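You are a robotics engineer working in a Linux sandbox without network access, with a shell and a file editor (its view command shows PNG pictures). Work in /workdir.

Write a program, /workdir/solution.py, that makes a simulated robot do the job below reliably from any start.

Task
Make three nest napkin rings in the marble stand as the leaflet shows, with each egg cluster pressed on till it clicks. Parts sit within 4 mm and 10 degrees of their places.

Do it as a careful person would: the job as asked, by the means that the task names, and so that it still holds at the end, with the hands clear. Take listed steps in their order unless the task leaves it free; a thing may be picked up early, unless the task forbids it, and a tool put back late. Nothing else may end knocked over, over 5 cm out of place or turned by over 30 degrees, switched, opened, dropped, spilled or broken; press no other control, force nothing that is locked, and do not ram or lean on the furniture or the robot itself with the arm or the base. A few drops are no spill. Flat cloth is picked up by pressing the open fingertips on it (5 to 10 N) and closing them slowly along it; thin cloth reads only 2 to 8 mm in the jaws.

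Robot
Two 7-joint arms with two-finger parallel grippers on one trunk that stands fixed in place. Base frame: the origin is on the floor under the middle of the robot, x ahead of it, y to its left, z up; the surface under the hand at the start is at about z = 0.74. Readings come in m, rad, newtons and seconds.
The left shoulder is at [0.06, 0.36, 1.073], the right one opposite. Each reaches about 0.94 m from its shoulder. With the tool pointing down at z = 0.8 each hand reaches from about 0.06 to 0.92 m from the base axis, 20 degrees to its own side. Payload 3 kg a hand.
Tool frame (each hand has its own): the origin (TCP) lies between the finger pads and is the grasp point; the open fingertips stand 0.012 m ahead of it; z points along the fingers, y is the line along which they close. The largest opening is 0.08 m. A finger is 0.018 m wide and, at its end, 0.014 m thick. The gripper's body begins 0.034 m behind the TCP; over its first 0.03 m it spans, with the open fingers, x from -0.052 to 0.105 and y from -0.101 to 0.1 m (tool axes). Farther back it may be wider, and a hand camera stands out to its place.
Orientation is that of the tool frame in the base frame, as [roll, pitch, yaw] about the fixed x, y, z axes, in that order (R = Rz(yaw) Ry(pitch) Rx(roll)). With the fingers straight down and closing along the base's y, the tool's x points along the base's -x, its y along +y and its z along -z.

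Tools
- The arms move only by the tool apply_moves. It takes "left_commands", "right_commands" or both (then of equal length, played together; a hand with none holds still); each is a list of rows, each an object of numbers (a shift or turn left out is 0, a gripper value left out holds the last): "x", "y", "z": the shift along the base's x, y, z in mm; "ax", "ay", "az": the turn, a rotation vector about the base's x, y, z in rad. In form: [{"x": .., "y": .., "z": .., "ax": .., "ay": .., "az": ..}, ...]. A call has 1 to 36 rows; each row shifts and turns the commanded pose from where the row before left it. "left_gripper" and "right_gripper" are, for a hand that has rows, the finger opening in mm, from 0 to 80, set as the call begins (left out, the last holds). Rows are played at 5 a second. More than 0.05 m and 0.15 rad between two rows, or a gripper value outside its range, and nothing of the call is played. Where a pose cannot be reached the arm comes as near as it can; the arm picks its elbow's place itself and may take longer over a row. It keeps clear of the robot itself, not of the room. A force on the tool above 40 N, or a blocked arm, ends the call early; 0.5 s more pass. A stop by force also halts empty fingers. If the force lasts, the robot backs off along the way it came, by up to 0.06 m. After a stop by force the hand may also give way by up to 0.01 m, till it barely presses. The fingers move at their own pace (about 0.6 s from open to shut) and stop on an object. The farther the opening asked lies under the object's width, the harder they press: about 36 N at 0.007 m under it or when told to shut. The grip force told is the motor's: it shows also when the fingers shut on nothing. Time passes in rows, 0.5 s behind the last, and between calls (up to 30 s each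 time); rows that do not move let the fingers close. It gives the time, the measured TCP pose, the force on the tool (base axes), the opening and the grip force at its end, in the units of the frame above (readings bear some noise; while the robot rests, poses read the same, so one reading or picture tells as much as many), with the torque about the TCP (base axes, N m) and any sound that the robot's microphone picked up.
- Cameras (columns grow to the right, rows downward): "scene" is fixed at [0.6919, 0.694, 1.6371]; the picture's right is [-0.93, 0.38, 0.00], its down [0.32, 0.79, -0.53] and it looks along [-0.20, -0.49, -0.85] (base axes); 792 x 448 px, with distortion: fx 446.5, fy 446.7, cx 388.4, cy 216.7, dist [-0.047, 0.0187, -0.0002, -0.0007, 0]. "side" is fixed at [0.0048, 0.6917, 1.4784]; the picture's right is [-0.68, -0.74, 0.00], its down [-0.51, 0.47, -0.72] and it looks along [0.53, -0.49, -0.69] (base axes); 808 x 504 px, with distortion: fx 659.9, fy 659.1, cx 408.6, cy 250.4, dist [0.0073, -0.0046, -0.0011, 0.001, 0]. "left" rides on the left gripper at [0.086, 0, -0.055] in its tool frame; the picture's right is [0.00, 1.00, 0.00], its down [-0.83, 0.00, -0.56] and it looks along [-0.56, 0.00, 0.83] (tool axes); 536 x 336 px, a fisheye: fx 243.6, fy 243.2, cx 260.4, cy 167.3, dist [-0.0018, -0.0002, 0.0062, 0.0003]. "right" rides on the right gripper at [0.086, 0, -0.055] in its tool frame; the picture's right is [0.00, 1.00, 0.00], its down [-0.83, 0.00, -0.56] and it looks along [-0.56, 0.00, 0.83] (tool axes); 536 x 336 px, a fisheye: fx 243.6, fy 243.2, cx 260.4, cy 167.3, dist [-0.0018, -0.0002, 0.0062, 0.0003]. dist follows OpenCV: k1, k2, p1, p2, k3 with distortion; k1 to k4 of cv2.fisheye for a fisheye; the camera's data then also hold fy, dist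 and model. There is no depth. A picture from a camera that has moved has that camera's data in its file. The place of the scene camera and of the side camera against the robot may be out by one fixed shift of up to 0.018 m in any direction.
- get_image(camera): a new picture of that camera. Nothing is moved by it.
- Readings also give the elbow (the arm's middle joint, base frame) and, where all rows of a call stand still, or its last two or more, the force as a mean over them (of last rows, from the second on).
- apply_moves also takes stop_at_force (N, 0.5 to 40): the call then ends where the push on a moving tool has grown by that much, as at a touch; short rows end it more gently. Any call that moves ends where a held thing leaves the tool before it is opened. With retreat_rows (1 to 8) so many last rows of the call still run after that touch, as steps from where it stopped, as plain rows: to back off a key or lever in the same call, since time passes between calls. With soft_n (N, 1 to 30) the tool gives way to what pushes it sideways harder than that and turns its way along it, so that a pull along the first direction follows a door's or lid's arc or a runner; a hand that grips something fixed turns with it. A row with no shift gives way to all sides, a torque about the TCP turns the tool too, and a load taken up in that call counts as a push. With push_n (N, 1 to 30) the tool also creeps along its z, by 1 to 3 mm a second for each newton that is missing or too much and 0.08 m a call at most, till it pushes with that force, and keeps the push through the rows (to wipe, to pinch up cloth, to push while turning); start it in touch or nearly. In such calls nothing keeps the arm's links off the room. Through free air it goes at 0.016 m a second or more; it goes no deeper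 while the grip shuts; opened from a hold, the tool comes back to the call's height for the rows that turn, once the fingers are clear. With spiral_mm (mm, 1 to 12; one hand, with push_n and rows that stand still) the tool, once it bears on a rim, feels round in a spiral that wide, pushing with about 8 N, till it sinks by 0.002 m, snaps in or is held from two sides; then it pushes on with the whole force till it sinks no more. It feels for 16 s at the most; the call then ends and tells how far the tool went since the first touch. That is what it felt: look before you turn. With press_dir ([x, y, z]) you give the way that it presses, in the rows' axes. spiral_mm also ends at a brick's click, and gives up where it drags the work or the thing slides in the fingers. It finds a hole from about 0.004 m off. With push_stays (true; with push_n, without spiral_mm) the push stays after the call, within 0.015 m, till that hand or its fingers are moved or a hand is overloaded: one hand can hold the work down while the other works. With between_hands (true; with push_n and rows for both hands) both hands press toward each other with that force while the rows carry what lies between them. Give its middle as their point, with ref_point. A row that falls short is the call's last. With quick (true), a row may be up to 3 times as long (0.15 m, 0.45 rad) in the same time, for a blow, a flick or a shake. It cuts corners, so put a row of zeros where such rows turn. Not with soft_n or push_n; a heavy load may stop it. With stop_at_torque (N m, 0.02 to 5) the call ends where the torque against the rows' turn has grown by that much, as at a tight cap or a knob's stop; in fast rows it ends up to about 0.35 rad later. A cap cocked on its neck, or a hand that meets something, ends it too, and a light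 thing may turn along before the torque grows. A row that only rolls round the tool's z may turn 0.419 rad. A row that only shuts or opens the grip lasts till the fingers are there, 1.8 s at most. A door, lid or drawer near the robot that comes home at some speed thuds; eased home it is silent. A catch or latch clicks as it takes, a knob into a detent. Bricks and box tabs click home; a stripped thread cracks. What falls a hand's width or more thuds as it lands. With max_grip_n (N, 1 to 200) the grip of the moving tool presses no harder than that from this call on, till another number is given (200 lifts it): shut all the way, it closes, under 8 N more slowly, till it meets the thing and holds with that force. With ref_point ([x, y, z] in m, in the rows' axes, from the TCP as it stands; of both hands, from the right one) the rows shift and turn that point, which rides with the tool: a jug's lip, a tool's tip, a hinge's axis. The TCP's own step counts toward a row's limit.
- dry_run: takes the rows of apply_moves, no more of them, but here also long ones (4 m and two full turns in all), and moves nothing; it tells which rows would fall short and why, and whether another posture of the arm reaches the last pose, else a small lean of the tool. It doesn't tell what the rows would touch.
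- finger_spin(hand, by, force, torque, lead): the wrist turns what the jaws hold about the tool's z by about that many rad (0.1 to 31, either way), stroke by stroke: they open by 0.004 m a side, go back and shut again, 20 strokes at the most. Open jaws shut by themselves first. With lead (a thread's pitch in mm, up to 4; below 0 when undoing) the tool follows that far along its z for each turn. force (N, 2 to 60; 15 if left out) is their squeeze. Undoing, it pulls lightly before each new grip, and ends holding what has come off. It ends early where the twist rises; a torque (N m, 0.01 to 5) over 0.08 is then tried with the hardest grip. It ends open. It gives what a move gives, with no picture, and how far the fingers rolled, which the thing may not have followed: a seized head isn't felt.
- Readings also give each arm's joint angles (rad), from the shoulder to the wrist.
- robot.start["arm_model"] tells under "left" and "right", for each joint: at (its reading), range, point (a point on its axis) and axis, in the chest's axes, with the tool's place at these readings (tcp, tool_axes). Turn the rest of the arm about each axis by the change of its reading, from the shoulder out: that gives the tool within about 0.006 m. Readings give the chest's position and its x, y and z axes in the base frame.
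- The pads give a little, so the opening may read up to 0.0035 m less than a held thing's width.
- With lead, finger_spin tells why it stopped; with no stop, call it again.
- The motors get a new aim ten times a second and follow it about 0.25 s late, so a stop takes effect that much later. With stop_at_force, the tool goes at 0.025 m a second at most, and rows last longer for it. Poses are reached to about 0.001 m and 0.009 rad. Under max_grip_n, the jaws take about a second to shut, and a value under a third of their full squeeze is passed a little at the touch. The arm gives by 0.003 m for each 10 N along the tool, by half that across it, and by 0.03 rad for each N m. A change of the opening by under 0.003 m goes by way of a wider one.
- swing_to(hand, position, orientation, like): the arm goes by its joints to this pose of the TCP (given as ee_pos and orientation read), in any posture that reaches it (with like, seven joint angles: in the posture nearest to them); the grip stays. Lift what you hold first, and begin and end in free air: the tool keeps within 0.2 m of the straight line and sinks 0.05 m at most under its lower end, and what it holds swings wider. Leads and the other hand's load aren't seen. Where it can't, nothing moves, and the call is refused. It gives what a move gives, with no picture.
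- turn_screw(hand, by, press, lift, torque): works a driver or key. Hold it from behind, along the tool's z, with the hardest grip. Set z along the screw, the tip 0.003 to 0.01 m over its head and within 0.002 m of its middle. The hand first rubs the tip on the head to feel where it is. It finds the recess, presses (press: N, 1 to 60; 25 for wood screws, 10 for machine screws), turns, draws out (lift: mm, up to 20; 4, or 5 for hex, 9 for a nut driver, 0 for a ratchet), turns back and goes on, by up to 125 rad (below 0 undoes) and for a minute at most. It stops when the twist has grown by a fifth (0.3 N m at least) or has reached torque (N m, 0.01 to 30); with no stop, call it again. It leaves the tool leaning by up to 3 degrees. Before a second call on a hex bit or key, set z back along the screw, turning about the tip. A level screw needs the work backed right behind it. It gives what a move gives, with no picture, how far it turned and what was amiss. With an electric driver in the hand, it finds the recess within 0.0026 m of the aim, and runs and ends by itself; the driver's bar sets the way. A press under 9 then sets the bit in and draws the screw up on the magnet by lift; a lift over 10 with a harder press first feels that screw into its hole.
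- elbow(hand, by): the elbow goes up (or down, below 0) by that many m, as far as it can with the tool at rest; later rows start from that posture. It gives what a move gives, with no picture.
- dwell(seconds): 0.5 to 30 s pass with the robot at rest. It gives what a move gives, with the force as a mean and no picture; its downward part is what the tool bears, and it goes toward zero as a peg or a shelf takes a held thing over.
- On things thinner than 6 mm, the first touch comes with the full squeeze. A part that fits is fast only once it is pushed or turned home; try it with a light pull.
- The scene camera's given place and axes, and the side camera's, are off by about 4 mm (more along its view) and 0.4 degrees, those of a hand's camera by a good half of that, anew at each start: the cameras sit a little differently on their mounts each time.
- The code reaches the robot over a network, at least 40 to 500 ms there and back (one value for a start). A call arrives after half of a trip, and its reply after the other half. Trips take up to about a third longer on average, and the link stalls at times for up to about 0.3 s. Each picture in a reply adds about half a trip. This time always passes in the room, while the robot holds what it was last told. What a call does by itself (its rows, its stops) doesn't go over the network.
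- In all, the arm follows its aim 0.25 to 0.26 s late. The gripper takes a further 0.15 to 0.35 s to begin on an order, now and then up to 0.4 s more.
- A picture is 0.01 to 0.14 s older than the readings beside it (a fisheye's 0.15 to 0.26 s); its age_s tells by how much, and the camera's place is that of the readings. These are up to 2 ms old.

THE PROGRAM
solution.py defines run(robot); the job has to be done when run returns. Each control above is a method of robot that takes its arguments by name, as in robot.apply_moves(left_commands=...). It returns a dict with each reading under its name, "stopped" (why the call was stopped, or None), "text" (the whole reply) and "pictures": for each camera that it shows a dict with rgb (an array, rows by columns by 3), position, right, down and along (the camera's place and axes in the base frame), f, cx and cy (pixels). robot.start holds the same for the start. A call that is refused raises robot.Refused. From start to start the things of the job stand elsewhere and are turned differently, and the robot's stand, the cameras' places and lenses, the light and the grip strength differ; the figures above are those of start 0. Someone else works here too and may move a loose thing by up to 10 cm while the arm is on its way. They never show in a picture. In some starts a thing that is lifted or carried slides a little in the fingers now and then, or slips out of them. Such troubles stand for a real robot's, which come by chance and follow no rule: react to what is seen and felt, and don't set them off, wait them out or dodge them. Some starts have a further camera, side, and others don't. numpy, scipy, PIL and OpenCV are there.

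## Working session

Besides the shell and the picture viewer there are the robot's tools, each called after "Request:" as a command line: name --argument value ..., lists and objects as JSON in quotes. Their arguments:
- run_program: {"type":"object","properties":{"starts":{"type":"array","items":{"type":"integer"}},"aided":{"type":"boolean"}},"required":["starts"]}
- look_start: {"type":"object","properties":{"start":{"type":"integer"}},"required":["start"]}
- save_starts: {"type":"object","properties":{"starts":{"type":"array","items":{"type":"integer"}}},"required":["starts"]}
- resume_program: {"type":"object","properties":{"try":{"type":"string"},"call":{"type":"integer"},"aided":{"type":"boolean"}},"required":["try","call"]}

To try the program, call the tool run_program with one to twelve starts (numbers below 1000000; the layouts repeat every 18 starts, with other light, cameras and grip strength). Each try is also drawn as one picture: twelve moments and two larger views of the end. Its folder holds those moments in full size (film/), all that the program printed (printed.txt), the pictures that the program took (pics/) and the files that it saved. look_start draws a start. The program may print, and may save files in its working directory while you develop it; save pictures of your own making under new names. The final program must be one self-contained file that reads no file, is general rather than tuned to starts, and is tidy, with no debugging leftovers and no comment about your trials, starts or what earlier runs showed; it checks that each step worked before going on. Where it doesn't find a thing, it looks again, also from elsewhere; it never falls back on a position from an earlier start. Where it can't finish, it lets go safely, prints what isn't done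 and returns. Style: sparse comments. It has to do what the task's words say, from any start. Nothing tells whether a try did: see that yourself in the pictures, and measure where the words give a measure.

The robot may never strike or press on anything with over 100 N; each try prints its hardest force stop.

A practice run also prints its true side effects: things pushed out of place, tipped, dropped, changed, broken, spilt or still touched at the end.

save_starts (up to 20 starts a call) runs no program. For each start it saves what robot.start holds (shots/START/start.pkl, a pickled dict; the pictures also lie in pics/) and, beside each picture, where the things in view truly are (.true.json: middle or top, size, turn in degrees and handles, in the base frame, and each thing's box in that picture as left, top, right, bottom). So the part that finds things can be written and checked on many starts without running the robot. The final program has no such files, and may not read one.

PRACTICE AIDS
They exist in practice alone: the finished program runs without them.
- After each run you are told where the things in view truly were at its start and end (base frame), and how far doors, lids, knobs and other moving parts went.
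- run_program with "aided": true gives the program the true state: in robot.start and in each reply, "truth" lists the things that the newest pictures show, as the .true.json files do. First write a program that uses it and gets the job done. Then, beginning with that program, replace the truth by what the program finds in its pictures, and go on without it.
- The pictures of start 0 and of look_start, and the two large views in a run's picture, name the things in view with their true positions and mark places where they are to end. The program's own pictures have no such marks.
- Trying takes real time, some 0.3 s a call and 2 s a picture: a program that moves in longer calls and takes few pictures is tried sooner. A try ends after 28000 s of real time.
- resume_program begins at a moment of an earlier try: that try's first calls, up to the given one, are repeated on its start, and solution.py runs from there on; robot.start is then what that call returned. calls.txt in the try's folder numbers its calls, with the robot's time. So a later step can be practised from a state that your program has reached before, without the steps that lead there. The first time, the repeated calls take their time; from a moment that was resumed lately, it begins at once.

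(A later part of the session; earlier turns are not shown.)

```bash
cd /workdir; cat src/a_shapes.py src/b_view.py
```

```text
"""Make three nest napkin rings in the marble stand.

Lengths are in mm, with heights counted from the table top, and angles are in radians.
"""
import itertools
from functools import cached_property
from types import SimpleNamespace

import cv2
import numpy as np
from scipy.spatial import cKDTree
from scipy.spatial.transform import Rotation

UP = np.array([0.0, 0.0, 1.0])
DOWN = np.diag([-1.0, 1.0, -1.0])
TABLE_GUESS = 740.0
rad = np.radians


def turn(vector):
    return cv2.Rodrigues(np.asarray(vector, float))[0]


def spin(angle):
    return turn(UP * angle)


def between(first, second):
    """Rotation vector that takes the first orientation to the second."""
    return Rotation.from_matrix(second @ first.T).as_rotvec()


def wrap(angle, period=2 * np.pi):
    return (angle + period / 2) % period - period / 2


def length(x, y):
    return np.sqrt(x * x + y * y)


def unit(vector):
    return vector / (np.linalg.norm(vector, axis=-1, keepdims=True) + 1e-12)


def apart(first, second):
    return float(length(first[0] - second[0], first[1] - second[1]))


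class Pose:
    def __init__(self, p=(0, 0, 0), R=None):
        self.p = np.array(p, float)
        self.R = np.eye(3) if R is None else R

    def __matmul__(self, other):
        return Pose(self.world(other.p), self.R @ other.R)

    def inverse(self):
        return Pose(-self.p @ self.R, self.R.T)

    def world(self, points):
        return np.asarray(points) @ self.R.T + self.p

    def local(self, points):
        return (points - self.p) @ self.R

    def shifted(self, step):
        return Pose(self.p + step, self.R)

    def raised(self, by):
        return self.shifted(UP * by)

    def at_height(self, z):
        return self.raised(z - self.p[2])

    def turned(self, angle):
        return Pose(self.p, spin(angle) @ self.R)

    def angle_to(self, other):
        return float(np.linalg.norm(between(self.R, other.R)))

    @property
    def yaw(self):
        return float(np.arctan2(self.R[1, 0], self.R[0, 0]))

    @property
    def tilt(self):
        return float(np.arccos(np.clip(self.R[2, 2], -1, 1)))


# Shapes. Outlines are rows of point and tangent, with the origin under the middle of the thing.

def circle(radius, z, count=36, start=0.0, end=2 * np.pi):
    a = start + (np.arange(count) + 0.5) / count * (end - start)
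    c, s = np.cos(a), np.sin(a)
    return np.c_[radius * c, radius * s, np.full(count, z), -s, c, np.zeros(count)]


def line(start, end, count):
    start, end = np.array(start, float), np.array(end, float)
    share = (np.arange(count)[:, None] + 0.5) / count
    return np.c_[start + share * (end - start), np.tile(unit(end - start), (count, 1))]


def rectangle(a, b, z, count_a, count_b):
    return np.vstack([line([-a, s * b, z], [a, s * b, z], count_a) for s in (-1, 1)]
                     + [line([s * a, -b, z], [s * a, b, z], count_b) for s in (-1, 1)])


def flanks(radius, low, high, eye, count):
    """The two outline edges of an upright cylinder."""
    towards = np.arctan2(eye[1], eye[0])
    aside = np.arccos(min(1.0, radius / (length(eye[0], eye[1]) + 1e-9)))
    feet = [radius * np.array([np.cos(a), np.sin(a)]) for a in (towards - aside, towards + aside)]
    return np.vstack([line([*foot, low], [*foot, high], count) for foot in feet])


def ellipsoid(centre, radii, eye, count):
    view = (eye - centre) / radii
    distance = np.linalg.norm(view)
    u = unit(np.cross(view, [1.0, 0.013, 0.007]))
    v = np.cross(view / distance, u)
    a = np.arange(count)[:, None] / count * 2 * np.pi
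    rim = view / distance ** 2 + np.sqrt(1 - distance ** -2) * (np.cos(a) * u + np.sin(a) * v)
    return np.c_[centre + radii * rim, unit((np.cos(a) * v - np.sin(a) * u) * radii)]


def moved(outline, step):
    return outline + np.r_[step, 0, 0, 0]


def dots(*outlines):
    return np.vstack(outlines)[:, :3]


class Hoop:
    name = "hoop"
    period = np.pi
    height = 66.0
    outer, inner, half_width, middle, disc = 23.9, 21.9, 11.0, 21.6, 47.4

    def __init__(self):
        self.patches = [("pale", dots(*(self.upright(circle(self.outer, y, 14, -1, np.pi + 1)) for y in (-6, 6))))]
        rims = [self.upright(circle(self.outer, y, 16, -1.3, np.pi + 1.3)) for y in (-11, 0, 11)]
        self.hull = dots(*rims, circle(2, 56, 3), circle(2, self.height, 3), rectangle(9, 11, 0, 2, 0))

    def upright(self, outline):
        return moved(outline[:, [0, 2, 1, 3, 5, 4]], [0, 0, self.middle])

    def outline(self, eye):
        away = np.arctan2(-eye[1], -eye[0])
        parts = [circle(8.5, self.disc, 20), flanks(2.0, self.disc + 1, self.height - 1.5, eye, 16),
                 circle(1.6, self.height - 0.6, 4, away - 0.8, away + 0.8),
                 self.upright(flanks(self.outer, -10, 10, eye[[0, 2]] - [0, self.middle], 8))]
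        for y in (-self.half_width, self.half_width):
            parts += [self.upright(circle(r, y, 32, -1.1, np.pi + 1.1)) for r in (self.outer, self.inner)]
            parts.append(line([-9, y, 0], [9, y, 0], 4))
        return np.vstack(parts)

    def inside(self, x, y, z):
        ring, axis = length(x, z - self.middle), length(x, y)
        band = (ring < self.outer - 0.3) & ((ring > self.inner + 0.3) | (z < 1.7))
        return (band & (abs(y) < self.half_width - 0.3) & (z > 0.2)
                | (axis < 8.2) & (abs(z - self.disc + 1.7) < 1.5)
                | (axis < 1.6) & (z > self.disc - 1) & (z < self.height - 1))


class Fern:
    """The leaves lie along y."""
    name = "fern"
    period = np.pi
    height = 8.6
    radius, leaf = 8.5, 5.0

    def __init__(self):
        ribs = [line([0, s * 12, self.leaf], [0, s * 38, self.leaf], 8) for s in (-1, 1)]
        self.patches = [("green", dots(circle(5.5, self.height, 12))), ("green", dots(*ribs))]
        leaves = [line([s * 11.5, t * 12, 6], [s * 2, t * 52, 6], 6) for s in (-1, 1) for t in (-1, 1)]
        self.hull = dots(*leaves, circle(self.radius, 0, 8), circle(self.radius, self.height, 8))

    def outline(self, eye):
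        return np.vstack([circle(8.0, self.height), circle(8.3, 0), circle(2.5, self.height, 14),
                          flanks(self.radius, 1, self.height - 1, eye, 4)])

    def inside(self, x, y, z):
        leaves = (abs(z - self.leaf) < 1) & (abs(x) < np.minimum(0.6 * abs(y), 16 - 0.3 * abs(y)))
        return leaves | (length(x, y) < self.radius - 0.2) & (z > 0.1) & (z < self.height - 0.1)


class Nest:
    name = "nest"
    period = 0.0
    height = 13.0
    outer, inner, floor, floor_z, foot = 24.3, 20.2, 16.8, 3.7, 20.2
    patches = [("brown", dots(circle(21, height, 16), circle(11, floor_z, 12)))]
    hull = dots(circle(25.5, height + 1, 24), circle(12, height, 6), circle(foot, 0, 16))

    def outline(self, eye):
        return np.vstack([circle(self.outer, self.height, 48), circle(self.inner, self.height, 40),
                          circle(self.floor, self.floor_z, 24), circle(2.4, self.floor_z, 12), circle(self.foot, 0, 48)])

    def inside(self, x, y, z):
        r = length(x, y)
        wall = self.floor + (self.inner - self.floor) * (z - self.floor_z) / (self.height - self.floor_z)
        return ((z > 0.1) & (z < self.height - 0.2) & (r < self.foot + (self.outer - self.foot) * z / self.height - 0.3)
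                & ((z < self.floor_z - 0.2) | (r > wall + 0.3)))


class Eggs:
    name = "egg cluster"
    period = 2 * np.pi / 3
    height = 25.5
    base, blue = 12.3, 2
    radii = np.array([7.4, 7.4, 11.6])
    centres = dots(circle(9.35, 13.4, 3, -np.pi / 3, 5 * np.pi / 3))
    tops = centres[:, None] + dots(circle(3, 7, 6))
    patches = [("shell", np.vstack(tops))]
    hull = dots(*(centres[:, None] + dots(circle(7.4, 0, 8), circle(4, 10, 8))), dots(circle(base, 0, 10)))

    def outline(self, eye):
        return np.vstack([ellipsoid(c, self.radii, eye, 32) for c in self.centres] + [circle(self.base, 0)])

    def inside(self, x, y, z):
        a, _, b = self.radii
        eggs = [((x - c[0]) ** 2 + (y - c[1]) ** 2) / a ** 2 + (z - c[2]) ** 2 / b ** 2 < 0.95 for c in self.centres]
        return np.any(eggs, axis=0) | (length(x, y) < self.base - 0.3) & (z > 0.1) & (z < 2)


class Stand:
    name = "stand"
    period = np.pi
    height, floor = 22.0, 11.0
    pockets = (-100.0, 0.0, 100.0)
    pocket = np.vstack([rectangle(22.9, 11.8, height, 16, 9), rectangle(22.4, 11.45, floor, 16, 9)])
    patches = [("pale", dots(rectangle(138, 23, height, 20, 3)))]
    hull = dots(rectangle(150, 32, height, 40, 8), rectangle(134, 12, height, 24, 2), rectangle(150, 32, 0, 20, 4))

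    def outline(self, eye):
        return np.vstack([rectangle(149.5, 31.5, self.height, 44, 20), rectangle(150, 32, 0, 26, 12)])

    def inside(self, x, y, z):
        pocket = (abs(wrap(x, 100.0)) < 23.1) & (abs(y) < 12) & (z > self.floor - 0.2)
        return (abs(x) < 149.2) & (abs(y) < 31.2) & (z < self.height - 0.2) & ~pocket


class Leaflet:
    """The sheet leans back along x; the origin is the middle of its lower edge."""
    name = "leaflet"
    period = 2 * np.pi
    half_width = 210.0
    slope = np.array([np.cos(rad(62)), 0, np.sin(rad(62))])

    def __init__(self):
        self.patches = [("pale", dots(*(self.across(up, 20, -15) for up in (14, 60, 100))))]
        sheet = [self.across(up, 46, 20) for up in np.r_[0:150:10, 150:311:20]]
        sides = [line([193, y, 0], self.slope * up + [0, y, 0], 12) for y in (-225, 225) for up in range(0, 301, 30)]
        self.hull = dots(*sheet, *sides)

    def across(self, up, count, margin=0.0):
        side = np.array([0, self.half_width + margin, 0])
        return line(self.slope * up - side, self.slope * up + side, count)

    def outline(self, eye):
        ends = [np.array([0, s * self.half_width, 0]) for s in (-1, 1)]
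        return np.vstack([self.across(0, 60)] + [line(end, end + self.slope * 90, 20) for end in ends])

    def inside(self, x, y, z):
        return np.zeros(x.shape, bool)


HOOP, FERN, NEST, EGGS, STAND, LEAFLET = Hoop(), Fern(), Nest(), Eggs(), Stand(), Leaflet()
PARTS = (HOOP, FERN, NEST, EGGS)
SEAT = {HOOP: 11.0, FERN: 58.6, NEST: 67.2, EGGS: 72.0}


class Ring:
    """A pocket of the stand with the first so many parts in their places."""
    period = np.pi

    def __init__(self, count):
        self.parts = PARTS[:count]
        self.top = SEAT[HOOP] + HOOP.height if count else STAND.height
        if count:
            last = self.parts[-1]
            self.patches = [(colour, points + UP * SEAT[last]) for colour, points in last.patches]
            self.hull = np.vstack([part.hull + UP * SEAT[part] for part in self.parts])
        else:
            self.hull = dots(rectangle(32, 21, STAND.height, 8, 5))
            self.patches = [("pale", self.hull)]

    def outline(self, eye):
        if not self.parts:
            return np.vstack([STAND.pocket, rectangle(48, 31.5, STAND.height, 14, 0)])
        return np.vstack([moved(part.outline(eye - UP * SEAT[part]), UP * SEAT[part]) for part in self.parts])

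    def inside(self, x, y, z):
        return np.any([STAND.inside(x, y, z)] + [part.inside(x, y, z - SEAT[part]) for part in self.parts], axis=0)


RINGS = [Ring(count) for count in range(len(PARTS) + 1)]


# Pictures.

LENS = Pose([86.0, 0.0, -55.0], np.array([[0, 1, 0], [-0.8268, 0, -0.5625], [-0.5625, 0, 0.8268]]).T)


def ramp(value, low, high):
    return np.clip((value - low) / (high - low), 0, 1)


def lookup(image, uv, method=cv2.INTER_LINEAR):
    count = uv.size // 2
    flat = np.zeros((count // 256 * 256 + 256, 2), np.float32)
    flat[:count] = uv.reshape(-1, 2)
    found = cv2.remap(image, flat.reshape(-1, 256, 2), None, method, borderMode=cv2.BORDER_REPLICATE)
    return found.reshape(len(flat), -1)[:count].reshape(uv.shape[:-1] + image.shape[2:])


def grid(z, step):
    """Level points over everything that the arms can reach, rows along x and columns along y."""
    x, y = np.meshgrid(np.arange(200.0, 1100.0, step), np.arange(-600.0, 900.0, step), indexing="ij")
    return np.dstack([x, y, np.full(x.shape, z)])


class View:
    """A picture from a hand's camera.

    Its mount holds the camera's error in its own axes (mm, then centiradians) and the table's height;
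    tone is how the table looked to this camera before.
    """

    def __init__(self, picture, gap, mount, tone=None):
        self.data, self.gap, self.mount, self.usual_tone = picture, gap, mount, tone
        axes = np.array([picture["right"], picture["down"], picture["along"]], float).T
        self.stated = Pose(np.array(picture["position"]) * 1000, Rotation.from_matrix(axes).as_matrix())
        self.rgb = np.asarray(picture["rgb"], np.float32)
        self.image = np.sqrt(self.rgb + 4)

    @property
    def tool(self):
        return self.stated.raised(-self.mount[6]) @ LENS.inverse()

    @property
    def camera(self):
        return self.stated.raised(-self.mount[6]) @ Pose(self.mount[:3], turn(self.mount[3:6] / 100))

    def project(self, points):
        x, y, z = np.moveaxis(self.camera.local(points), -1, 0)
        lens, k = self.data, self.data["dist"]
        r = length(x, y) + 1e-9
        angle = np.arctan2(r, z)
        a2 = angle * angle
        scale = angle * (1 + a2 * (k[0] + a2 * (k[1] + a2 * (k[2] + a2 * k[3])))) / r
        return np.stack([x * scale * lens["f"] + lens["cx"], y * scale * lens["fy"] + lens["cy"]], -1)

    def normals(self, points, tangents):
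        uv = self.project(points)
        return uv, unit(self.project(points + 0.1 * tangents) - uv)[:, ::-1] * [1, -1]

    def shadow(self, points):
        """A mask of what the convex hull of the points covers in the picture."""
        mask = np.zeros(self.rgb.shape[:2], np.uint8)
        cv2.fillConvexPoly(mask, cv2.convexHull(np.round(self.project(points)).astype(np.int32)), 1)
        return mask

    @cached_property
    def clear(self):
        """1 where the picture shows the room, 0 on the hand itself and outside the lens."""
        mask = np.zeros(self.rgb.shape[:2], np.uint8)
        cv2.circle(mask, (round(self.data["cx"]), round(self.data["cy"])), round(1.06 * self.data["f"]), 1, -1)
        mask[:3] = mask[-3:] = mask[:, :3] = mask[:, -3:] = 0
        tip = [(0, 12), (14, 12), (0, -8), (15, -8)]
        root = [(5, -8), (17, -8), (13, -30), (29, -30)]
        pieces = [[(x, s * (self.gap / 2 + y), z) for x in (-10, 10) for y, z in corners]
                  for s in (-1, 1) for corners in (tip, root)]
        pieces += [list(itertools.product((-21, 21), (y, y + 10), (z, z - 20)))
                   for y in range(-105, 100, 10) for z in (-33, -53, -73)]
        for piece in pieces:
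            mask[self.shadow(self.tool.world(piece)) > 0] = 0
        return cv2.erode(mask, np.ones((3, 3), np.uint8)).astype(np.float32)

    def hide(self, points):
        self.clear[cv2.dilate(self.shadow(points), np.ones((5, 5), np.uint8)) > 0] = 0

    def sees(self, uv):
        return lookup(self.clear, uv) > 0.99

    @cached_property
    def tones(self):
        """Per pixel, on a log scale: red against green, blue against green, and brightness."""
        red, green, blue = np.moveaxis(np.log(cv2.GaussianBlur(self.rgb, (0, 0), 0.8) + 6), 2, 0)
        return np.dstack([red - green, blue - green, green])

    @cached_property
    def table_tone(self):
        ground = grid(0, 8)
        uv = self.project(ground[np.linalg.norm(ground - self.camera.p, axis=2) < 480])
        samples = lookup(self.tones, uv[self.sees(uv)])
        tone = np.median(samples, axis=0) if self.usual_tone is None else self.usual_tone
        for _ in range(3):
            alike = samples[length(*(samples - tone).T[:2]) < 0.1]
            if len(alike) > 25:
                tone = np.median(alike, axis=0)
        return tone

    @cached_property
    def colours(self):
        """Soft masks of the parts' colours, judged against the table's own. Lamps change warmth, but hardly hue."""
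        red, blue, light = np.moveaxis(self.tones - self.table_tone, 2, 0)
        hue, warmth = 0.9 * red + 0.45 * blue, 0.45 * red - 0.9 * blue
        green = ramp(-red, 0.15, 0.3) * ramp(-blue, 0.15, 0.3)
        return {"table": ramp(length(hue, 0.4 * warmth), 0.125, 0.065),
                "green": green,
                "brown": ramp(-blue, 0.04, 0.12) * ramp(-hue, 0.02, 0.06) * ramp(-red, 0.24, 0.14) * ramp(-light, 0.1, 0.4),
                "pale": ramp(-red, 0.05, 0.13) * ramp(abs(blue), 0.23, 0.14),
                "shell": ramp(-red, 0.08, 0.16) * (1 - green),
                "cool": blue - red}

    @cached_property
    def grain(self):
        """Edge direction (as a double angle) times how distinct the edge is."""
        image = cv2.GaussianBlur(self.image, (0, 0), 0.7)
        gx, gy = cv2.Sobel(image, cv2.CV_32F, 1, 0) / 8, cv2.Sobel(image, cv2.CV_32F, 0, 1) / 8
        terms = np.dstack([(gx * gx - gy * gy).sum(2), 2 * (gx * gy).sum(2), (gx * gx + gy * gy).sum(2)])
        terms = cv2.GaussianBlur(terms, (0, 0), 0.6)
        return terms[..., :2] / (terms[..., 2:] + 0.25 ** 2)

    def agreement(self, uv, normals):
        """Per outline point, how well the picture has an edge of that direction there (-1 to 1)."""
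        wanted = np.c_[normals[:, 0] ** 2 - normals[:, 1] ** 2, 2 * normals[:, 0] * normals[:, 1]]
        return (lookup(self.grain, uv) * wanted).sum(-1)

    def edges(self, uv, normals, reach):
        """The best edge within reach along each normal, and a weight for it."""
        steps = np.arange(-reach - 1, reach + 1.01, 0.5)
        across = uv[:, None] + steps[:, None] * normals[:, None]
        along = normals[:, None, ::-1] * [1, -1]
        profile = sum(lookup(self.image, across + s * along, cv2.INTER_CUBIC) for s in (-1, 0, 1)) / 3
        slope = np.linalg.norm(profile[:, 2:] - profile[:, :-2], axis=2)
        before, here, after, steps = slope[:, :-2], slope[:, 1:-1], slope[:, 2:], steps[2:-2]
        merit = ((here >= before) & (here >= after)) * np.sqrt(here) * np.exp(-0.5 * (steps / reach) ** 2)
        pick = np.arange(len(uv)), merit.argmax(1)
        a, b, c = before[pick], here[pick], after[pick]
        offset = steps[pick[1]] + np.clip(0.25 * (a - c) / np.minimum(a - 2 * b + c, -1e-6), -0.25, 0.25)
        return uv + offset[:, None] * normals, (merit[pick] > 0) * ramp(b, 0, 0.6) ** 2


def visible(shape, pose, view):
    """The outline points and tangents of a shape that the view can see, in the shape's own frame."""
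    eye = pose.local(view.camera.p)
    outline = shape.outline(eye)
    outline = outline[view.sees(view.project(pose.world(outline[:, :3])))]
    rays = outline[:, None, :3] + unit(eye - outline[:, :3])[:, None] * np.r_[1:12:0.9, 12:66:1.3][:, None]
    return outline[~shape.inside(*np.moveaxis(rays, -1, 0)).any(1)]
```

```bash
cd /workdir; cat src/c_fit.py src/d_find.py
```

```text
# Fitting shapes to pictures.

ON_TABLE = np.array([20, 20, 0, 0, 0, 1.0])


class Match:
    """A shape's pose in a view, the edges that support it and how well it fits."""

    def __init__(self, shape, pose, view):
        self.shape, self.pose, self.view = shape, pose, view
        outline = visible(shape, pose, view)
        self.points = outline[:, :3]
        uv, self.normals = view.normals(pose.world(self.points), outline[:, 3:] @ pose.R.T)
        self.targets, self.weights = view.edges(uv, self.normals, 1.5)
        self.edge = float(view.agreement(uv, self.normals).sum() / max(len(uv), 40))
        self.colour = float(colouring(shape, pose, view, np.zeros((1, 3)))[0])
        self.score = self.edge * min(1.0, self.colour / 0.7)


def ranked(matches):
    return sorted(matches, key=lambda match: -match.score)


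def colouring(shape, pose, view, shifts):
    """How well the shape's colours show in the view, for each shift of the pose."""
    shares = []
    for colour, points in shape.patches:
        uv = view.project(pose.world(points) + shifts[:, None])
        seen = view.sees(uv)
        shares.append((lookup(view.colours[colour], uv) * seen).sum(1) / np.maximum(seen.sum(1), 0.4 * len(points)))
    return np.mean(shares, axis=0)


def search(shape, guess, view, plane, reach, swing):
    """The three likeliest poses that a shift in the plane (so far along its x and y) and a swing about its z make."""
    step = max(0.7, 1.5 * np.linalg.norm(guess.p - view.camera.p) / view.data["f"], max(reach) / 20)
    ticks = np.arange(-(max(reach) // step), max(reach) // step + 1) * step
    shifts = np.array([(x, y, 0) for x in ticks for y in ticks if length(x / reach[0], y / reach[1]) <= 1]) @ plane.R.T
    relative = plane.inverse() @ guess
    size = np.linalg.norm(relative.world(shape.hull)[:, :2], axis=1).max()
    found = []
    for angle in np.linspace(-swing, swing, 2 * int(np.ceil(swing * size / step / 2.2)) + 1):
        pose = plane @ Pose(R=spin(angle)) @ relative
        outline = visible(shape, pose, view)
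        if len(outline) < 12:
            continue
        outline = outline[::1 + len(outline) // 130]
        points = pose.world(outline[:, :3])
        normals = view.normals(points, outline[:, 3:] @ pose.R.T)[1]
        uv = view.project(points + shifts[:, None])
        edge = (view.agreement(uv, normals) * view.sees(uv)).mean(1)
        merit = edge * (0.2 + colouring(shape, pose, view, shifts))
        found += [(merit[i], angle, pose.shifted(shifts[i])) for i in np.argsort(-merit)[:12]]
    best = []
    for _, angle, pose in sorted(found, key=lambda item: -item[0]):
        if all(np.linalg.norm(pose.p - other.p) + abs(angle - a) * size > 3.5 * step for a, other in best):
            best.append((angle, pose))
        if len(best) == 3:
            break
    return [pose for _, pose in best]


def refine(shape, pose, view, freedom, frame=None):
    """Pull the outline onto the edges. Freedom is the likely shift and turn along the axes of the frame."""
    frame = frame or Pose(pose.p)
    total = np.zeros(6)
    for reach in (3, 2, 1.5, 1.5):
        outline = visible(shape, pose, view)
        if len(outline) < 12:
            break
        points = pose.world(outline[:, :3])
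        uv, normals = view.normals(points, outline[:, 3:] @ pose.R.T)
        targets, weights = view.edges(uv, normals, reach)
        miss = ((targets - uv) * normals).sum(1)
        pull = np.stack([((view.project(points + 0.1 * axis) - uv) * normals).sum(1) * 10 for axis in frame.R.T], 1)
        effect = np.c_[pull, np.cross(frame.local(points), pull)] * freedom
        step = np.zeros(6)
        for _ in range(4):
            trust = weights / (1 + ((miss - effect @ step) / (reach / 3)) ** 2)
            step = np.linalg.solve(effect.T @ (effect * trust[:, None]) + np.eye(6), effect.T @ (trust * miss) - total)
        total += step
        pose = frame @ Pose(step[:3] * freedom[:3], turn(step[3:] * freedom[3:])) @ frame.inverse() @ pose
    return pose


def along_leaves(pose, view):
    """A fern's pose, turned about the hub so that it lies along the leaves."""
    for width in (24, 18, 16):
        x, y = np.meshgrid(np.arange(-width, width + 0.1, 0.5), np.r_[-48:-12:0.5, 12.5:48.1:0.5])
        uv = view.project(pose.world(np.dstack([x, y, np.full(x.shape, FERN.leaf)])))
        seen = view.sees(uv)
        green = lookup(view.colours["green"], uv) * (seen & seen[:, ::-1])
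        if green.sum() > 200:
            pose = pose @ Pose(R=spin(-np.arctan((green * x * y).sum() / (green * y * y).sum())))
    return pose


def by_blue_egg(pose, view):
    """A cluster's pose, turned so that its blue egg is the bluest one in the picture."""
    coolness = np.median(lookup(view.colours["cool"], view.project(pose.world(EGGS.tops))), axis=1)
    return pose @ Pose(R=spin((coolness.argmax() - EGGS.blue) * EGGS.period))


def locate(shape, guess, view, radius, swing=np.pi):
    """The best match of an upright shape near a guess, or None if it is out of sight."""
    round_outline = shape in (FERN, NEST)
    swing = 0.0 if round_outline else min(swing, shape.period / 2)
    matches = []
    for pose in search(shape, guess, view, Pose(guess.p), (radius, radius), swing):
        pose = refine(shape, pose, view, ON_TABLE * [1, 1, 1, 1, 1, not round_outline])
        if shape is FERN:
            pose = along_leaves(pose, view)
        if shape is EGGS:
            pose = by_blue_egg(pose, view)
        matches.append(Match(shape, pose, view))
    return max(matches, key=lambda match: match.score, default=None)


def locate_held(shape, guess, view):
    """The match of a part in the fingers, where it may have sunk along the pads or swung between them."""
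    def match_from(pose):
        freedom = np.array([0.25, 0.3, 0.25, 0.003, 0.03, 0.0 if shape is NEST else 0.02])
        pose = refine(shape, pose, view, freedom, view.tool)
        return Match(shape, along_leaves(pose, view) if shape is FERN else pose, view)

    def merit(match):
        return match.edge - 0.012 * np.linalg.norm(match.pose.p - guess.p)

    steady = match_from(guess)
    closing = view.tool.R[:, 1]
    across = unit(np.cross(UP, closing))
    pads = Pose(view.tool.p, np.c_[across, np.cross(closing, across), closing])
    slid = max(map(match_from, search(shape, guess.raised(-3.5), view, pads, (1.6, 6.0), 0.25)), key=merit, default=steady)
    return slid if merit(slid) > merit(steady) + 0.08 else steady


def calibrate(mount, groups):
    """Adjust a camera's mount, in place, so that each group of matches shows one thing on the table."""
    def misses(x):
        mount[:] = x[:7]
        out = []
        for group, (px, py, yaw) in zip(groups, x[7:].reshape(-1, 3)):
            for match in group:
                twist = wrap(group[0].pose.yaw - match.pose.yaw, match.shape.period or 1e-9) + yaw / 100
                pose = Pose([px, py, 0], spin(twist) @ match.pose.R)
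                out.append(((match.view.project(pose.world(match.points)) - match.targets) * match.normals).sum(1))
        return np.concatenate(out)

    x = np.r_[mount, np.ravel([[*group[0].pose.p[:2], 0] for group in groups])]
    expected = np.r_[np.zeros(6), TABLE_GUESS, x[7:]]
    stiffness = np.r_[2, 2, 2, 10, 10, 10, 2, np.full(3 * len(groups), 0.02)]
    weights = np.concatenate([match.weights for group in groups for match in group])
    for scale in (8, 3, 1.5, 1, 0.6, 0.6):
        miss = misses(x)
        effect = np.stack([(misses(x + 0.01 * e) - miss) * 100 for e in np.eye(len(x))], 1)
        trust = weights / (1 + (miss / scale) ** 2)
        x -= np.linalg.solve(effect.T @ (effect * trust[:, None]) + np.diag(stiffness),
                             effect.T @ (trust * miss) + stiffness * (x - expected))
    mount[:] = x[:7]


# Finding things on the table.

class Chart:
    """A top view at one height; each cell comes from the nearest camera that sees it past the screens."""
    step = 4.0

    def __init__(self, views, z, screens=()):
        self.points = grid(z, self.step)
        nearest = np.full(self.points.shape[:2], 650.0)
        self.layers = {name: np.zeros(nearest.shape, np.float32) for name in views[0].colours}
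        for view in views:
            uv = view.project(self.points)
            distance = np.linalg.norm(self.points - view.camera.p, axis=2)
            better = view.sees(uv) & (distance < nearest)
            for screen in screens:
                better &= lookup(view.shadow(screen), uv) == 0
            nearest[better] = distance[better]
            for name, layer in self.layers.items():
                layer[better] = lookup(view.colours[name], uv[better])

    def table_outline(self):
        mask = cv2.morphologyEx(np.uint8(self.layers["table"] > 0.5), cv2.MORPH_OPEN, np.ones((5, 5), np.uint8))
        largest = max(cv2.findContours(mask, cv2.RETR_EXTERNAL, cv2.CHAIN_APPROX_SIMPLE)[0], key=cv2.contourArea)
        return np.array([self.points[row, column, :2] for column, row in cv2.convexHull(largest)[:, 0]])

    def peaks(self, pattern, angles, outline, count, spacing):
        """The poses within the outline where a pattern of (colour, points, weight) fits best."""
        cells = np.argwhere(cv2.erode(self.layers["table"], np.ones((3, 3))) < 0.5)
        cells = cells[within(outline, self.points[tuple(cells.T)], 10)]
        pad, width = 70, self.points.shape[1] + 140
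        index = (cells + pad) @ [width, 1]
        scores = np.zeros((len(angles), len(cells)))
        for colour, points, weight in pattern:
            layer = np.pad(self.layers[colour], pad).ravel()
            for score, angle in zip(scores, angles):
                offsets = np.round((points @ spin(angle).T)[:, :2] / self.step).astype(int) @ [width, 1]
                score += weight * layer[offsets[:, None] + index].mean(0)
        best, poses = scores.max(0), []
        while len(poses) < count and best.max(initial=0) > 0.45:
            i = best.argmax()
            poses.append(Pose(self.points[tuple(cells[i])], spin(angles[scores[:, i].argmax()])))
            best[np.linalg.norm(cells - cells[i], axis=1) * self.step < spacing] = 0
        return poses


def within(outline, points, margin=0.0):
    """Whether points lie inside a convex level outline, by at least the margin."""
    inward = unit(np.roll(outline, -1, axis=0) - outline)[:, ::-1] * [1, -1]
    inward *= np.sign(((outline.mean(0) - outline) * inward).sum(1))[:, None]
    return (points[..., :2] @ inward.T - (outline * inward).sum(1)).min(-1) > margin


def row_at(x, count=30):
    return dots(line([x, -205, 0], [x, 205, 0], count))


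PATTERNS = {
    STAND: [("pale", dots(rectangle(140, 22, 0, 16, 3)), 0.6), ("table", dots(rectangle(140, 22, 0, 16, 3)), -0.5),
            ("table", dots(rectangle(170, 52, 0, 12, 6)), 0.4)],
    LEAFLET: [("pale", row_at(10), 0.25), ("pale", row_at(100), 0.25), ("table", row_at(-10), 0.3),
              ("table", np.array([(x, y, 0) for x in (4, 14) for y in (-240, -225, 225, 240)]), 0.2)],
    HOOP: [("pale", dots(circle(7, 0, 12)), 0.7), ("table", dots(circle(40, 0)), 0.3)],
    FERN: [("green", dots(rectangle(2, 38, 0, 1, 12)), 0.7), ("table", dots(rectangle(21, 36, 0, 0, 10)), 0.3)],
    NEST: [("brown", dots(circle(14, 0, 12)), 0.7), ("table", dots(circle(36, 0)), 0.3)],
    EGGS: [("shell", dots(circle(8, 0, 12)), 0.7), ("table", dots(circle(32, 0)), 0.3)],
}


def confirm(shape, guesses, views, radius, swing):
    """Matches for the guesses, the most certain first. A doubtful one is tried in the next best views too."""
    def merit(pose, view):
        shown = view.sees(view.project(pose.world(shape.hull[shape.hull[:, 2] < 70]))).mean()
        return shown ** 2 / np.linalg.norm(pose.p - view.camera.p)

    matches = []
    for guess in guesses:
        found = []
        for view in sorted(views, key=lambda view: -merit(guess, view))[:3]:
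            found += filter(None, [locate(shape, guess.at_height(0), view, radius, swing)])
            if found and not 0.1 < found[-1].score < 0.5:
                break
        matches += ranked(found)[:1]
    return ranked(matches)


def find_fixtures(views, known_leaflet):
    """The table's outline, and matches of the stand and of the leaflet."""
    low = Chart(views, 0)
    outline = low.table_outline()
    guesses = low.peaks(PATTERNS[LEAFLET], rad(np.arange(-45, 46, 2)), outline, 3, 25) + known_leaflet
    leaflets = confirm(LEAFLET, guesses, views, 14, 0.03)
    high = Chart(views, STAND.height, [match.pose.world(LEAFLET.hull) for match in leaflets[:1]])
    guesses = high.peaks(PATTERNS[STAND], rad(np.arange(0, 180, 4)), outline, 3, 30)
    return outline, confirm(STAND, guesses, views, 16, 0.06), leaflets


def find_parts(views, outline, stand, leaflet, screens):
    """Matches of the loose parts, the most certain first."""
    matches = []
    for shape in reversed(PARTS):
        chart = Chart(views, shape.height / 2, screens)
        angles = rad(np.arange(0, 180, 10)) if shape is FERN else [0.0]
        guesses = [guess for guess in chart.peaks(PATTERNS[shape], angles, outline, 10, 30)
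                   if all(apart(guess.p, match.pose.p) > 20 for match in matches if match.score > 0.45)]
        matches += confirm(shape, guesses, views, 22 if shape is HOOP else 12, np.pi)
    kept = []
    for match in ranked(matches):
        on_stand = (abs(stand.local(match.pose.p)[:2]) < [156, 38]).all()
        on_leaflet = (abs(leaflet.local(match.pose.p)[:2] - [96, 0]) < [104, 225]).all()
        if match.score > 0.27 and not (on_stand or on_leaflet) and all(apart(match.pose.p, other.pose.p) > 28 for other in kept):
            kept.append(match)
    return kept
```

```bash
cd /workdir; cat src/e_arm.py src/f_site.py
```

```text
# The arms.

class Setback(Exception):
    """Something isn't as expected, so the table has to be looked over again."""


def level_tool(x, y, z, yaw=0.0, pitch=0.0):
    return Pose([x, y, z], spin(yaw) @ turn([0, pitch, 0]) @ DOWN)


def clearance(tool, gap, obstacles, load=None):
    """How far the hand, and the points that it carries, stay from the obstacles and the table, less a margin."""
    g = gap / 2
    boxes = [((-9, g, -8), (9, g + 14, 12), 1.5), ((-10, g, -34), (10, g + 27, -8), 1.5),
             ((-21, 0, -110), (21, 101, -34), 6), ((-53, 0, -110), (0, 21, -45), 6),
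             ((0, 0, -110), (110, 16, -48), 6), ((-75, 0, -300), (75, 75, -110), 6)]
    if load is not None:
        load = np.c_[load[:, 0], abs(load[:, 1]), load[:, 2]]
        boxes.append((load.min(0) * [1, 0, 1], load.max(0), 0))
    low, high, margin = (np.array(column, float) for column in zip(*boxes))
    local = tool.local(obstacles)
    local = local[(local ** 2).sum(1) < 330 ** 2]
    local[:, 1] = abs(local[:, 1])
    outside = np.maximum(np.maximum(low - local[:, None], local[:, None] - high), 0)
    nearest = (np.sqrt((outside ** 2).sum(2)) - margin).min(initial=100.0)
    corners = [(110, 16, -48), (110, -16, -48), (-53, 0, -45), (0, 101, -34), (0, -101, -34)]
    return min(nearest, tool.world(corners)[:, 2].min() - 10)


class Arm:
    TOOL_LENGTH, WRIST_OFFSET, FOLDED, STRETCHED = 207.0, 88.0, 225.0, 719.0

    def __init__(self, robot, side):
        self.robot, self.side = robot, side
        self.sign = 1 if side == "left" else -1
        start = robot.start
        self.shoulder = 1000 * (np.array(start["chest position"]) + start["arm_model"][side]["point"][0])
        self.rest = level_tool(380, 470 * self.sign, 440)
        self.mount = np.r_[np.zeros(6), TABLE_GUESS]
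        self.calibrated = False
        self.bias = Pose()
        self.load = self.held = self.grasp = None
        self.read(start)
        self.command = self.reading
        self.tone = View(start["pictures"][side], self.gap, self.mount).table_tone

    def read(self, reply):
        self.reading = Pose(1000 * np.array(reply[f"{self.side}_ee_pos"]),
                            Rotation.from_euler("xyz", reply[f"{self.side}_orientation"]).as_matrix())
        self.gap = 1000 * reply[f"{self.side}_finger_gap"]
        self.joints = reply[f"{self.side}_joint angles"]
        self.stopped, self.text = reply["stopped"], reply["text"]

    @property
    def pose(self):
        """The tool's pose, made to agree with the latest picture."""
        return self.reading.raised(-self.mount[6]) @ self.bias

    @property
    def aim(self):
        """Where the tool was sent; it comes to rest a little to this side or that."""
        return self.command.raised(-self.mount[6]) @ self.bias

    def look(self):
        view = View(self.robot.get_image(camera=self.side)["pictures"][self.side], self.gap, self.mount, self.tone)
        self.bias = self.reading.raised(-self.mount[6]).inverse() @ view.tool
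        return view

    def twist(self, tool):
        """How far the last joint is from the middle of its range, and the yaw that the middle gives."""
        middle = np.arctan2(tool.p[1] - self.shoulder[1], tool.p[0] - self.shoulder[0]) - self.sign * rad(45)
        return wrap(np.arctan2(-tool.R[1, 0], -tool.R[0, 0]) - middle), middle

    def strain(self, tool):
        """A cost for how near this pose is to the arm's limits; infinite beyond them."""
        wrist = tool.p + UP * self.mount[6] - self.TOOL_LENGTH * tool.R[:, 2] - self.shoulder
        along = wrist @ tool.R[:, 2]
        span = length(along, np.sqrt(wrist @ wrist - along ** 2) - self.WRIST_OFFSET)
        slack = min(self.STRETCHED - span, span - self.FOLDED)
        twist = abs(self.twist(tool)[0])
        across = -self.sign * tool.p[1]
        if slack < 10 or twist > rad(150) or across > 380 or tool.p[0] < 230:
            return np.inf
        return 0.12 * max(0.0, 50 - slack) + 0.4 * twist ** 2 + 0.02 * max(0.0, across - 220)

    def sweep(self, start, goal, shares):
        """Poses on the straight way to the goal, turning so that the wrist stays within its range."""
        swing = sum(self.twist(goal)) - sum(self.twist(start))
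        rest = between(start.R, spin(-swing) @ goal.R)
        return [Pose(start.p + s * (goal.p - start.p), spin(s * swing) @ turn(s * rest) @ start.R) for s in shares]

    def steps(self, start, goal, stride, angle):
        """How many steps of that length and turn the way to the goal takes."""
        middle = self.sweep(start, goal, [0.5])[0]
        return max(np.linalg.norm(goal.p - start.p) / stride, 2 * start.angle_to(middle) / angle, 1e-6)

    def rows(self, poses):
        return [dict(zip(("x", "y", "z", "ax", "ay", "az"), map(float, np.r_[b.p - a.p, between(a.R, b.R)])))
                for a, b in zip(poses, poses[1:])]

    def play(self, poses, gap=None, **options):
        options[f"{self.side}_commands"] = self.rows(poses)
        if gap is not None:
            options[f"{self.side}_gripper"] = float(gap)
        self.read(self.robot.apply_moves(**options))
        end = Pose(self.command.p + poses[-1].p - poses[0].p, poses[-1].R @ poses[0].R.T @ self.command.R)
        if self.stopped:
            way = unit(end.p - self.command.p)
            end = end.shifted(way * (way @ (self.reading.p - end.p)))
        miss = self.reading.p - end.p
        trust = 1.0 if np.linalg.norm(miss) > 3 or end.angle_to(self.reading) > 0.04 else 0.25
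        self.command = Pose(end.p + trust * miss, turn((1 - trust) * between(self.reading.R, end.R)) @ self.reading.R)
        if self.load and (self.gap < 0.5 * self.grasp.width or "left the tool" in (self.stopped or "")):
            name, self.load = self.load.name, None
            raise Setback(f"the {name} slipped out of the fingers")

    def glide(self, *goals, gap=None, still=0):
        """Move through free air by way of these poses, starting and ending gently.

        Turning the hand swings the elbow out to the side, so long turns go in stages and it is raised again between.
        """
        way = [self.aim, *goals]
        marks = np.cumsum([0] + [self.steps(a, b, 17 if self.load else 28, 0.088) for a, b in zip(way, way[1:])])
        turning = sum(self.steps(a, b, np.inf, rad(75)) for a, b in zip(way, way[1:]))
        calls = int(max(marks[-1] / 30, turning)) + 1
        shares = (1 - np.cos(np.linspace(0, np.pi, int(marks[-1] / calls) + 4)[1:])) / 2
        for call in range(calls):
            if marks[-1] > 5 and abs(self.joints[2]) > 0.35:
                self.read(self.robot.elbow(hand=self.side, by=0.15))
            places = np.interp((call + shares) / calls * marks[-1], marks, np.arange(len(way)))
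            legs = np.minimum(places.astype(int), len(way) - 2)
            poses = [self.sweep(way[leg], way[leg + 1], [place - leg])[0] for place, leg in zip(places, legs)]
            self.play([self.aim] + poses + poses[-1:] * still, gap)
            if self.stopped:
                raise Setback(f"the {self.side} arm was stopped: {self.stopped}")

    def rise(self, by, still=0):
        self.glide(self.aim.raised(by), still=still)

    def feel(self, z, force, stride):
        """Go straight down to a height, slowly and no farther than a touch. Tells whether there was one."""
        goal = self.aim.at_height(z)
        count = min(int(self.steps(self.aim, goal, stride, 1)) + 1, 36)
        self.play(self.sweep(self.aim, goal, np.linspace(0, 1, count + 1)), stop_at_force=force)
        return bool(self.stopped)

    def close(self):
        self.play([self.aim] * 8, 0, max_grip_n=20)

    def open(self, gap):
        self.load = None
        self.play([self.aim] * 5, gap)

    def travel(self, goals, obstacles, gap=None, still=0):
        """Go by way of these poses at the lowest level that is clear. A load goes up only where it has to."""
        start, goal = self.aim, goals[-1]
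        load = self.held.world(self.load.hull) if self.load else None
        way = [start]
        for pose in goals:
            way += self.sweep(way[-1], pose, np.linspace(0, 1, int(self.steps(way[-1], pose, 12, 0.1)) + 2)[1:])
        width, levels = max(self.gap, gap or 0), []
        for pose in way:
            level = min(start.p[2], goal.p[2])
            while level < 360 and clearance(pose.at_height(level), width, obstacles, load) < 12:
                level += 6
            levels.append(level)
        levels[0], levels[-1] = max(levels[0], start.p[2]), max(levels[-1], goal.p[2])
        slopes = (20 if self.load else 0) * abs(np.arange(len(way))[:, None] - np.arange(len(way)))
        way = [pose.at_height(level) for pose, level in zip(way, (levels - slopes).max(1))]
        if way[0].p[2] > start.p[2] + 3:
            self.glide(way[0])
        if way[-1].p[2] > goal.p[2] + 3:
            self.glide(*way[1:], gap=gap)
            way = [way[-1], goal]
        self.glide(*way[1:-1], goal, gap=gap, still=still)


# Grasps, and what is known of the table.

class Grasp:
    """The tool's pose in a part's frame as it comes in and once it has closed.

    The two differ in a skewed grasp, where the closing fingers turn the part.
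    """

    def __init__(self, width, opening, tips, yaw, pitch, aside=0.0, skew=0.0, by_post=False):
        self.width, self.opening, self.by_post = width, opening, by_post
        contact = level_tool(0, 0, tips + 5 * np.cos(pitch) + 9 * abs(np.sin(pitch)), yaw, pitch)
        self.closed = contact @ Pose([0, aside, -7])
        self.tool = Pose(R=spin(skew)) @ self.closed
        self.cost = 20 * abs(pitch) + (8 + 8 * abs(skew) if skew else 0)


def all_grasps(width, opening, tips, yaws, **special):
    return [Grasp(width, opening, tips, yaw, pitch, **special) for yaw in rad(yaws) for pitch in rad([0, -12, 12, -22, 22])]


GRASPS = {
    HOOP: all_grasps(22, 46, 32, [0, 180]) + all_grasps(4, 24, 50, np.arange(0, 360, 30), by_post=True),
    FERN: [grasp for skew, opening in ((0, 34), (-25, 52), (25, 52), (-47, 70), (47, 70))
           for grasp in all_grasps(17, opening, 1.5, [90, 270], skew=rad(skew))],
    NEST: all_grasps(49.5, 70, 2.5, np.arange(0, 360, 20)),
    EGGS: all_grasps(27.5, 50, 10.5, [30, 150, 270], aside=2.3) + all_grasps(27.5, 50, 10.5, [90, 210, 330], aside=-2.3),
}


def cheapest(candidates, bound, cost):
    """The least cost and its candidate. The bound is a quick estimate that never exceeds the cost."""
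    best = np.inf, None
    for estimate, candidate in sorted(((bound(candidate), candidate) for candidate in candidates), key=lambda pair: pair[0]):
        if estimate >= best[0]:
            break
        best = min(best, (cost(candidate), candidate), key=lambda pair: pair[0])
    return best


def crowding(tool, opening, obstacles):
    """A cost for how near the hand comes to things on its way down to this pose; infinite if it would touch."""
    near = obstacles[length(*(obstacles - tool.p).T[:2]) < 220]
    room = clearance(tool, opening, np.vstack([near - UP * z for z in (0, 15, 40)]))
    return max(0.0, 10 - room) if room > 1 else np.inf


class Site:
    def __init__(self):
        self.stand = self.leaflet = self.outline = None
        self.loose = []
        self.built = [0] * len(STAND.pockets)

    def pocket(self, index):
        return self.stand @ Pose([STAND.pockets[index], 0, 0])

    def seats(self, shape, index):
        """The poses in which a part looks as it does in the leaflet."""
        count = {HOOP: 2, FERN: 2, NEST: 12, EGGS: 1}[shape]
        seat = self.pocket(index).raised(SEAT[shape])
        return [seat.turned(2 * np.pi * i / count) for i in range(count)]

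    def fixtures(self, but=None):
        rings = [self.pocket(i).world(RINGS[count].hull) for i, count in enumerate(self.built) if i != but]
        return [self.stand.world(STAND.hull), self.leaflet.world(LEAFLET.hull), *rings]

    def obstacles(self, but=None):
        """Points on everything, but for one loose part or the ring in one pocket. The table's far edges count as walls."""
        if self.leaflet is None:
            return np.zeros((0, 3))
        edge = dots(*(line([*a, 0], [*b, 0], int(apart(a, b) / 15) + 1)
                      for a, b in zip(self.outline, np.roll(self.outline, 1, axis=0))))
        walls = [edge[edge[:, 0] > self.outline[:, 0].min() + 100] + UP * z for z in range(0, 161, 40)]
        parts = [part.pose.world(part.shape.hull) for part in self.loose if part is not but]
        return np.vstack(self.fixtures(but) + walls + parts)

    def update(self, views):
        outline, stands, leaflets = find_fixtures(views, [self.leaflet] if self.leaflet else [])
        for name, matches in (("stand", stands), ("leaflet", leaflets)):
            if not matches or matches[0].score < 0.55:
                raise Setback(f"the {name} wasn't found")
        stand, heading = stands[0].pose, self.stand.yaw if self.stand else rad(-60)
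        self.stand = stand.turned(wrap(stand.yaw - heading, np.pi) + heading - stand.yaw)
        self.leaflet, self.outline = leaflets[0].pose, outline
        self.loose = find_parts(views, outline, self.stand, self.leaflet, self.fixtures())

    def verify(self, view):
        """Make sure that a close view doesn't show bare table where a part should be."""
        for part in self.loose:
            uv = view.project(part.pose.world(np.vstack([points for _, points in part.shape.patches])))
            seen = view.sees(uv)
            if part.score > 0.4 and np.linalg.norm(part.pose.p - view.camera.p) < 300 and seen.mean() > 0.6:
                if lookup(view.colours["table"], uv[seen]).mean() > 0.8:
                    raise Setback(f"one {part.shape.name} is no longer where it was")

    def inner_spots(self):
        spots = grid(0, 25).reshape(-1, 3)
        return spots[within(self.outline, spots, 80) & (spots[:, 0] > 350)]

    def room(self, points):
        return cKDTree(self.obstacles()[:, :2]).query(points[..., :2], distance_upper_bound=100)[0]

    def free_spots(self):
        """Places on the table to put a part down, those with room and near the middle first."""
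        spots = self.inner_spots()
        room = self.room(spots)
        merit = np.minimum(room, 85) - 0.08 * length(spots[:, 0] - 520, spots[:, 1] - self.stand.p[1] / 2)
        return [spots[i] for i in np.argsort(-merit) if room[i] > 58]

    def bends(self, start, goal):
        """Points at which a carry may bend, those first that keep it short and over bare table."""
        bends = np.vstack([(start + goal) / 2, self.inner_spots()])
        shares, cost = np.linspace(0, 1, 30)[:, None, None], 0
        for end in (start, goal):
            exposure = ramp(self.room(end + shares * (bends - end)), 60, 20).mean(0)
            cost += length(*(bends - end).T[:2]) * (1 + 6 * exposure)
        return bends[np.argsort(cost)]
```

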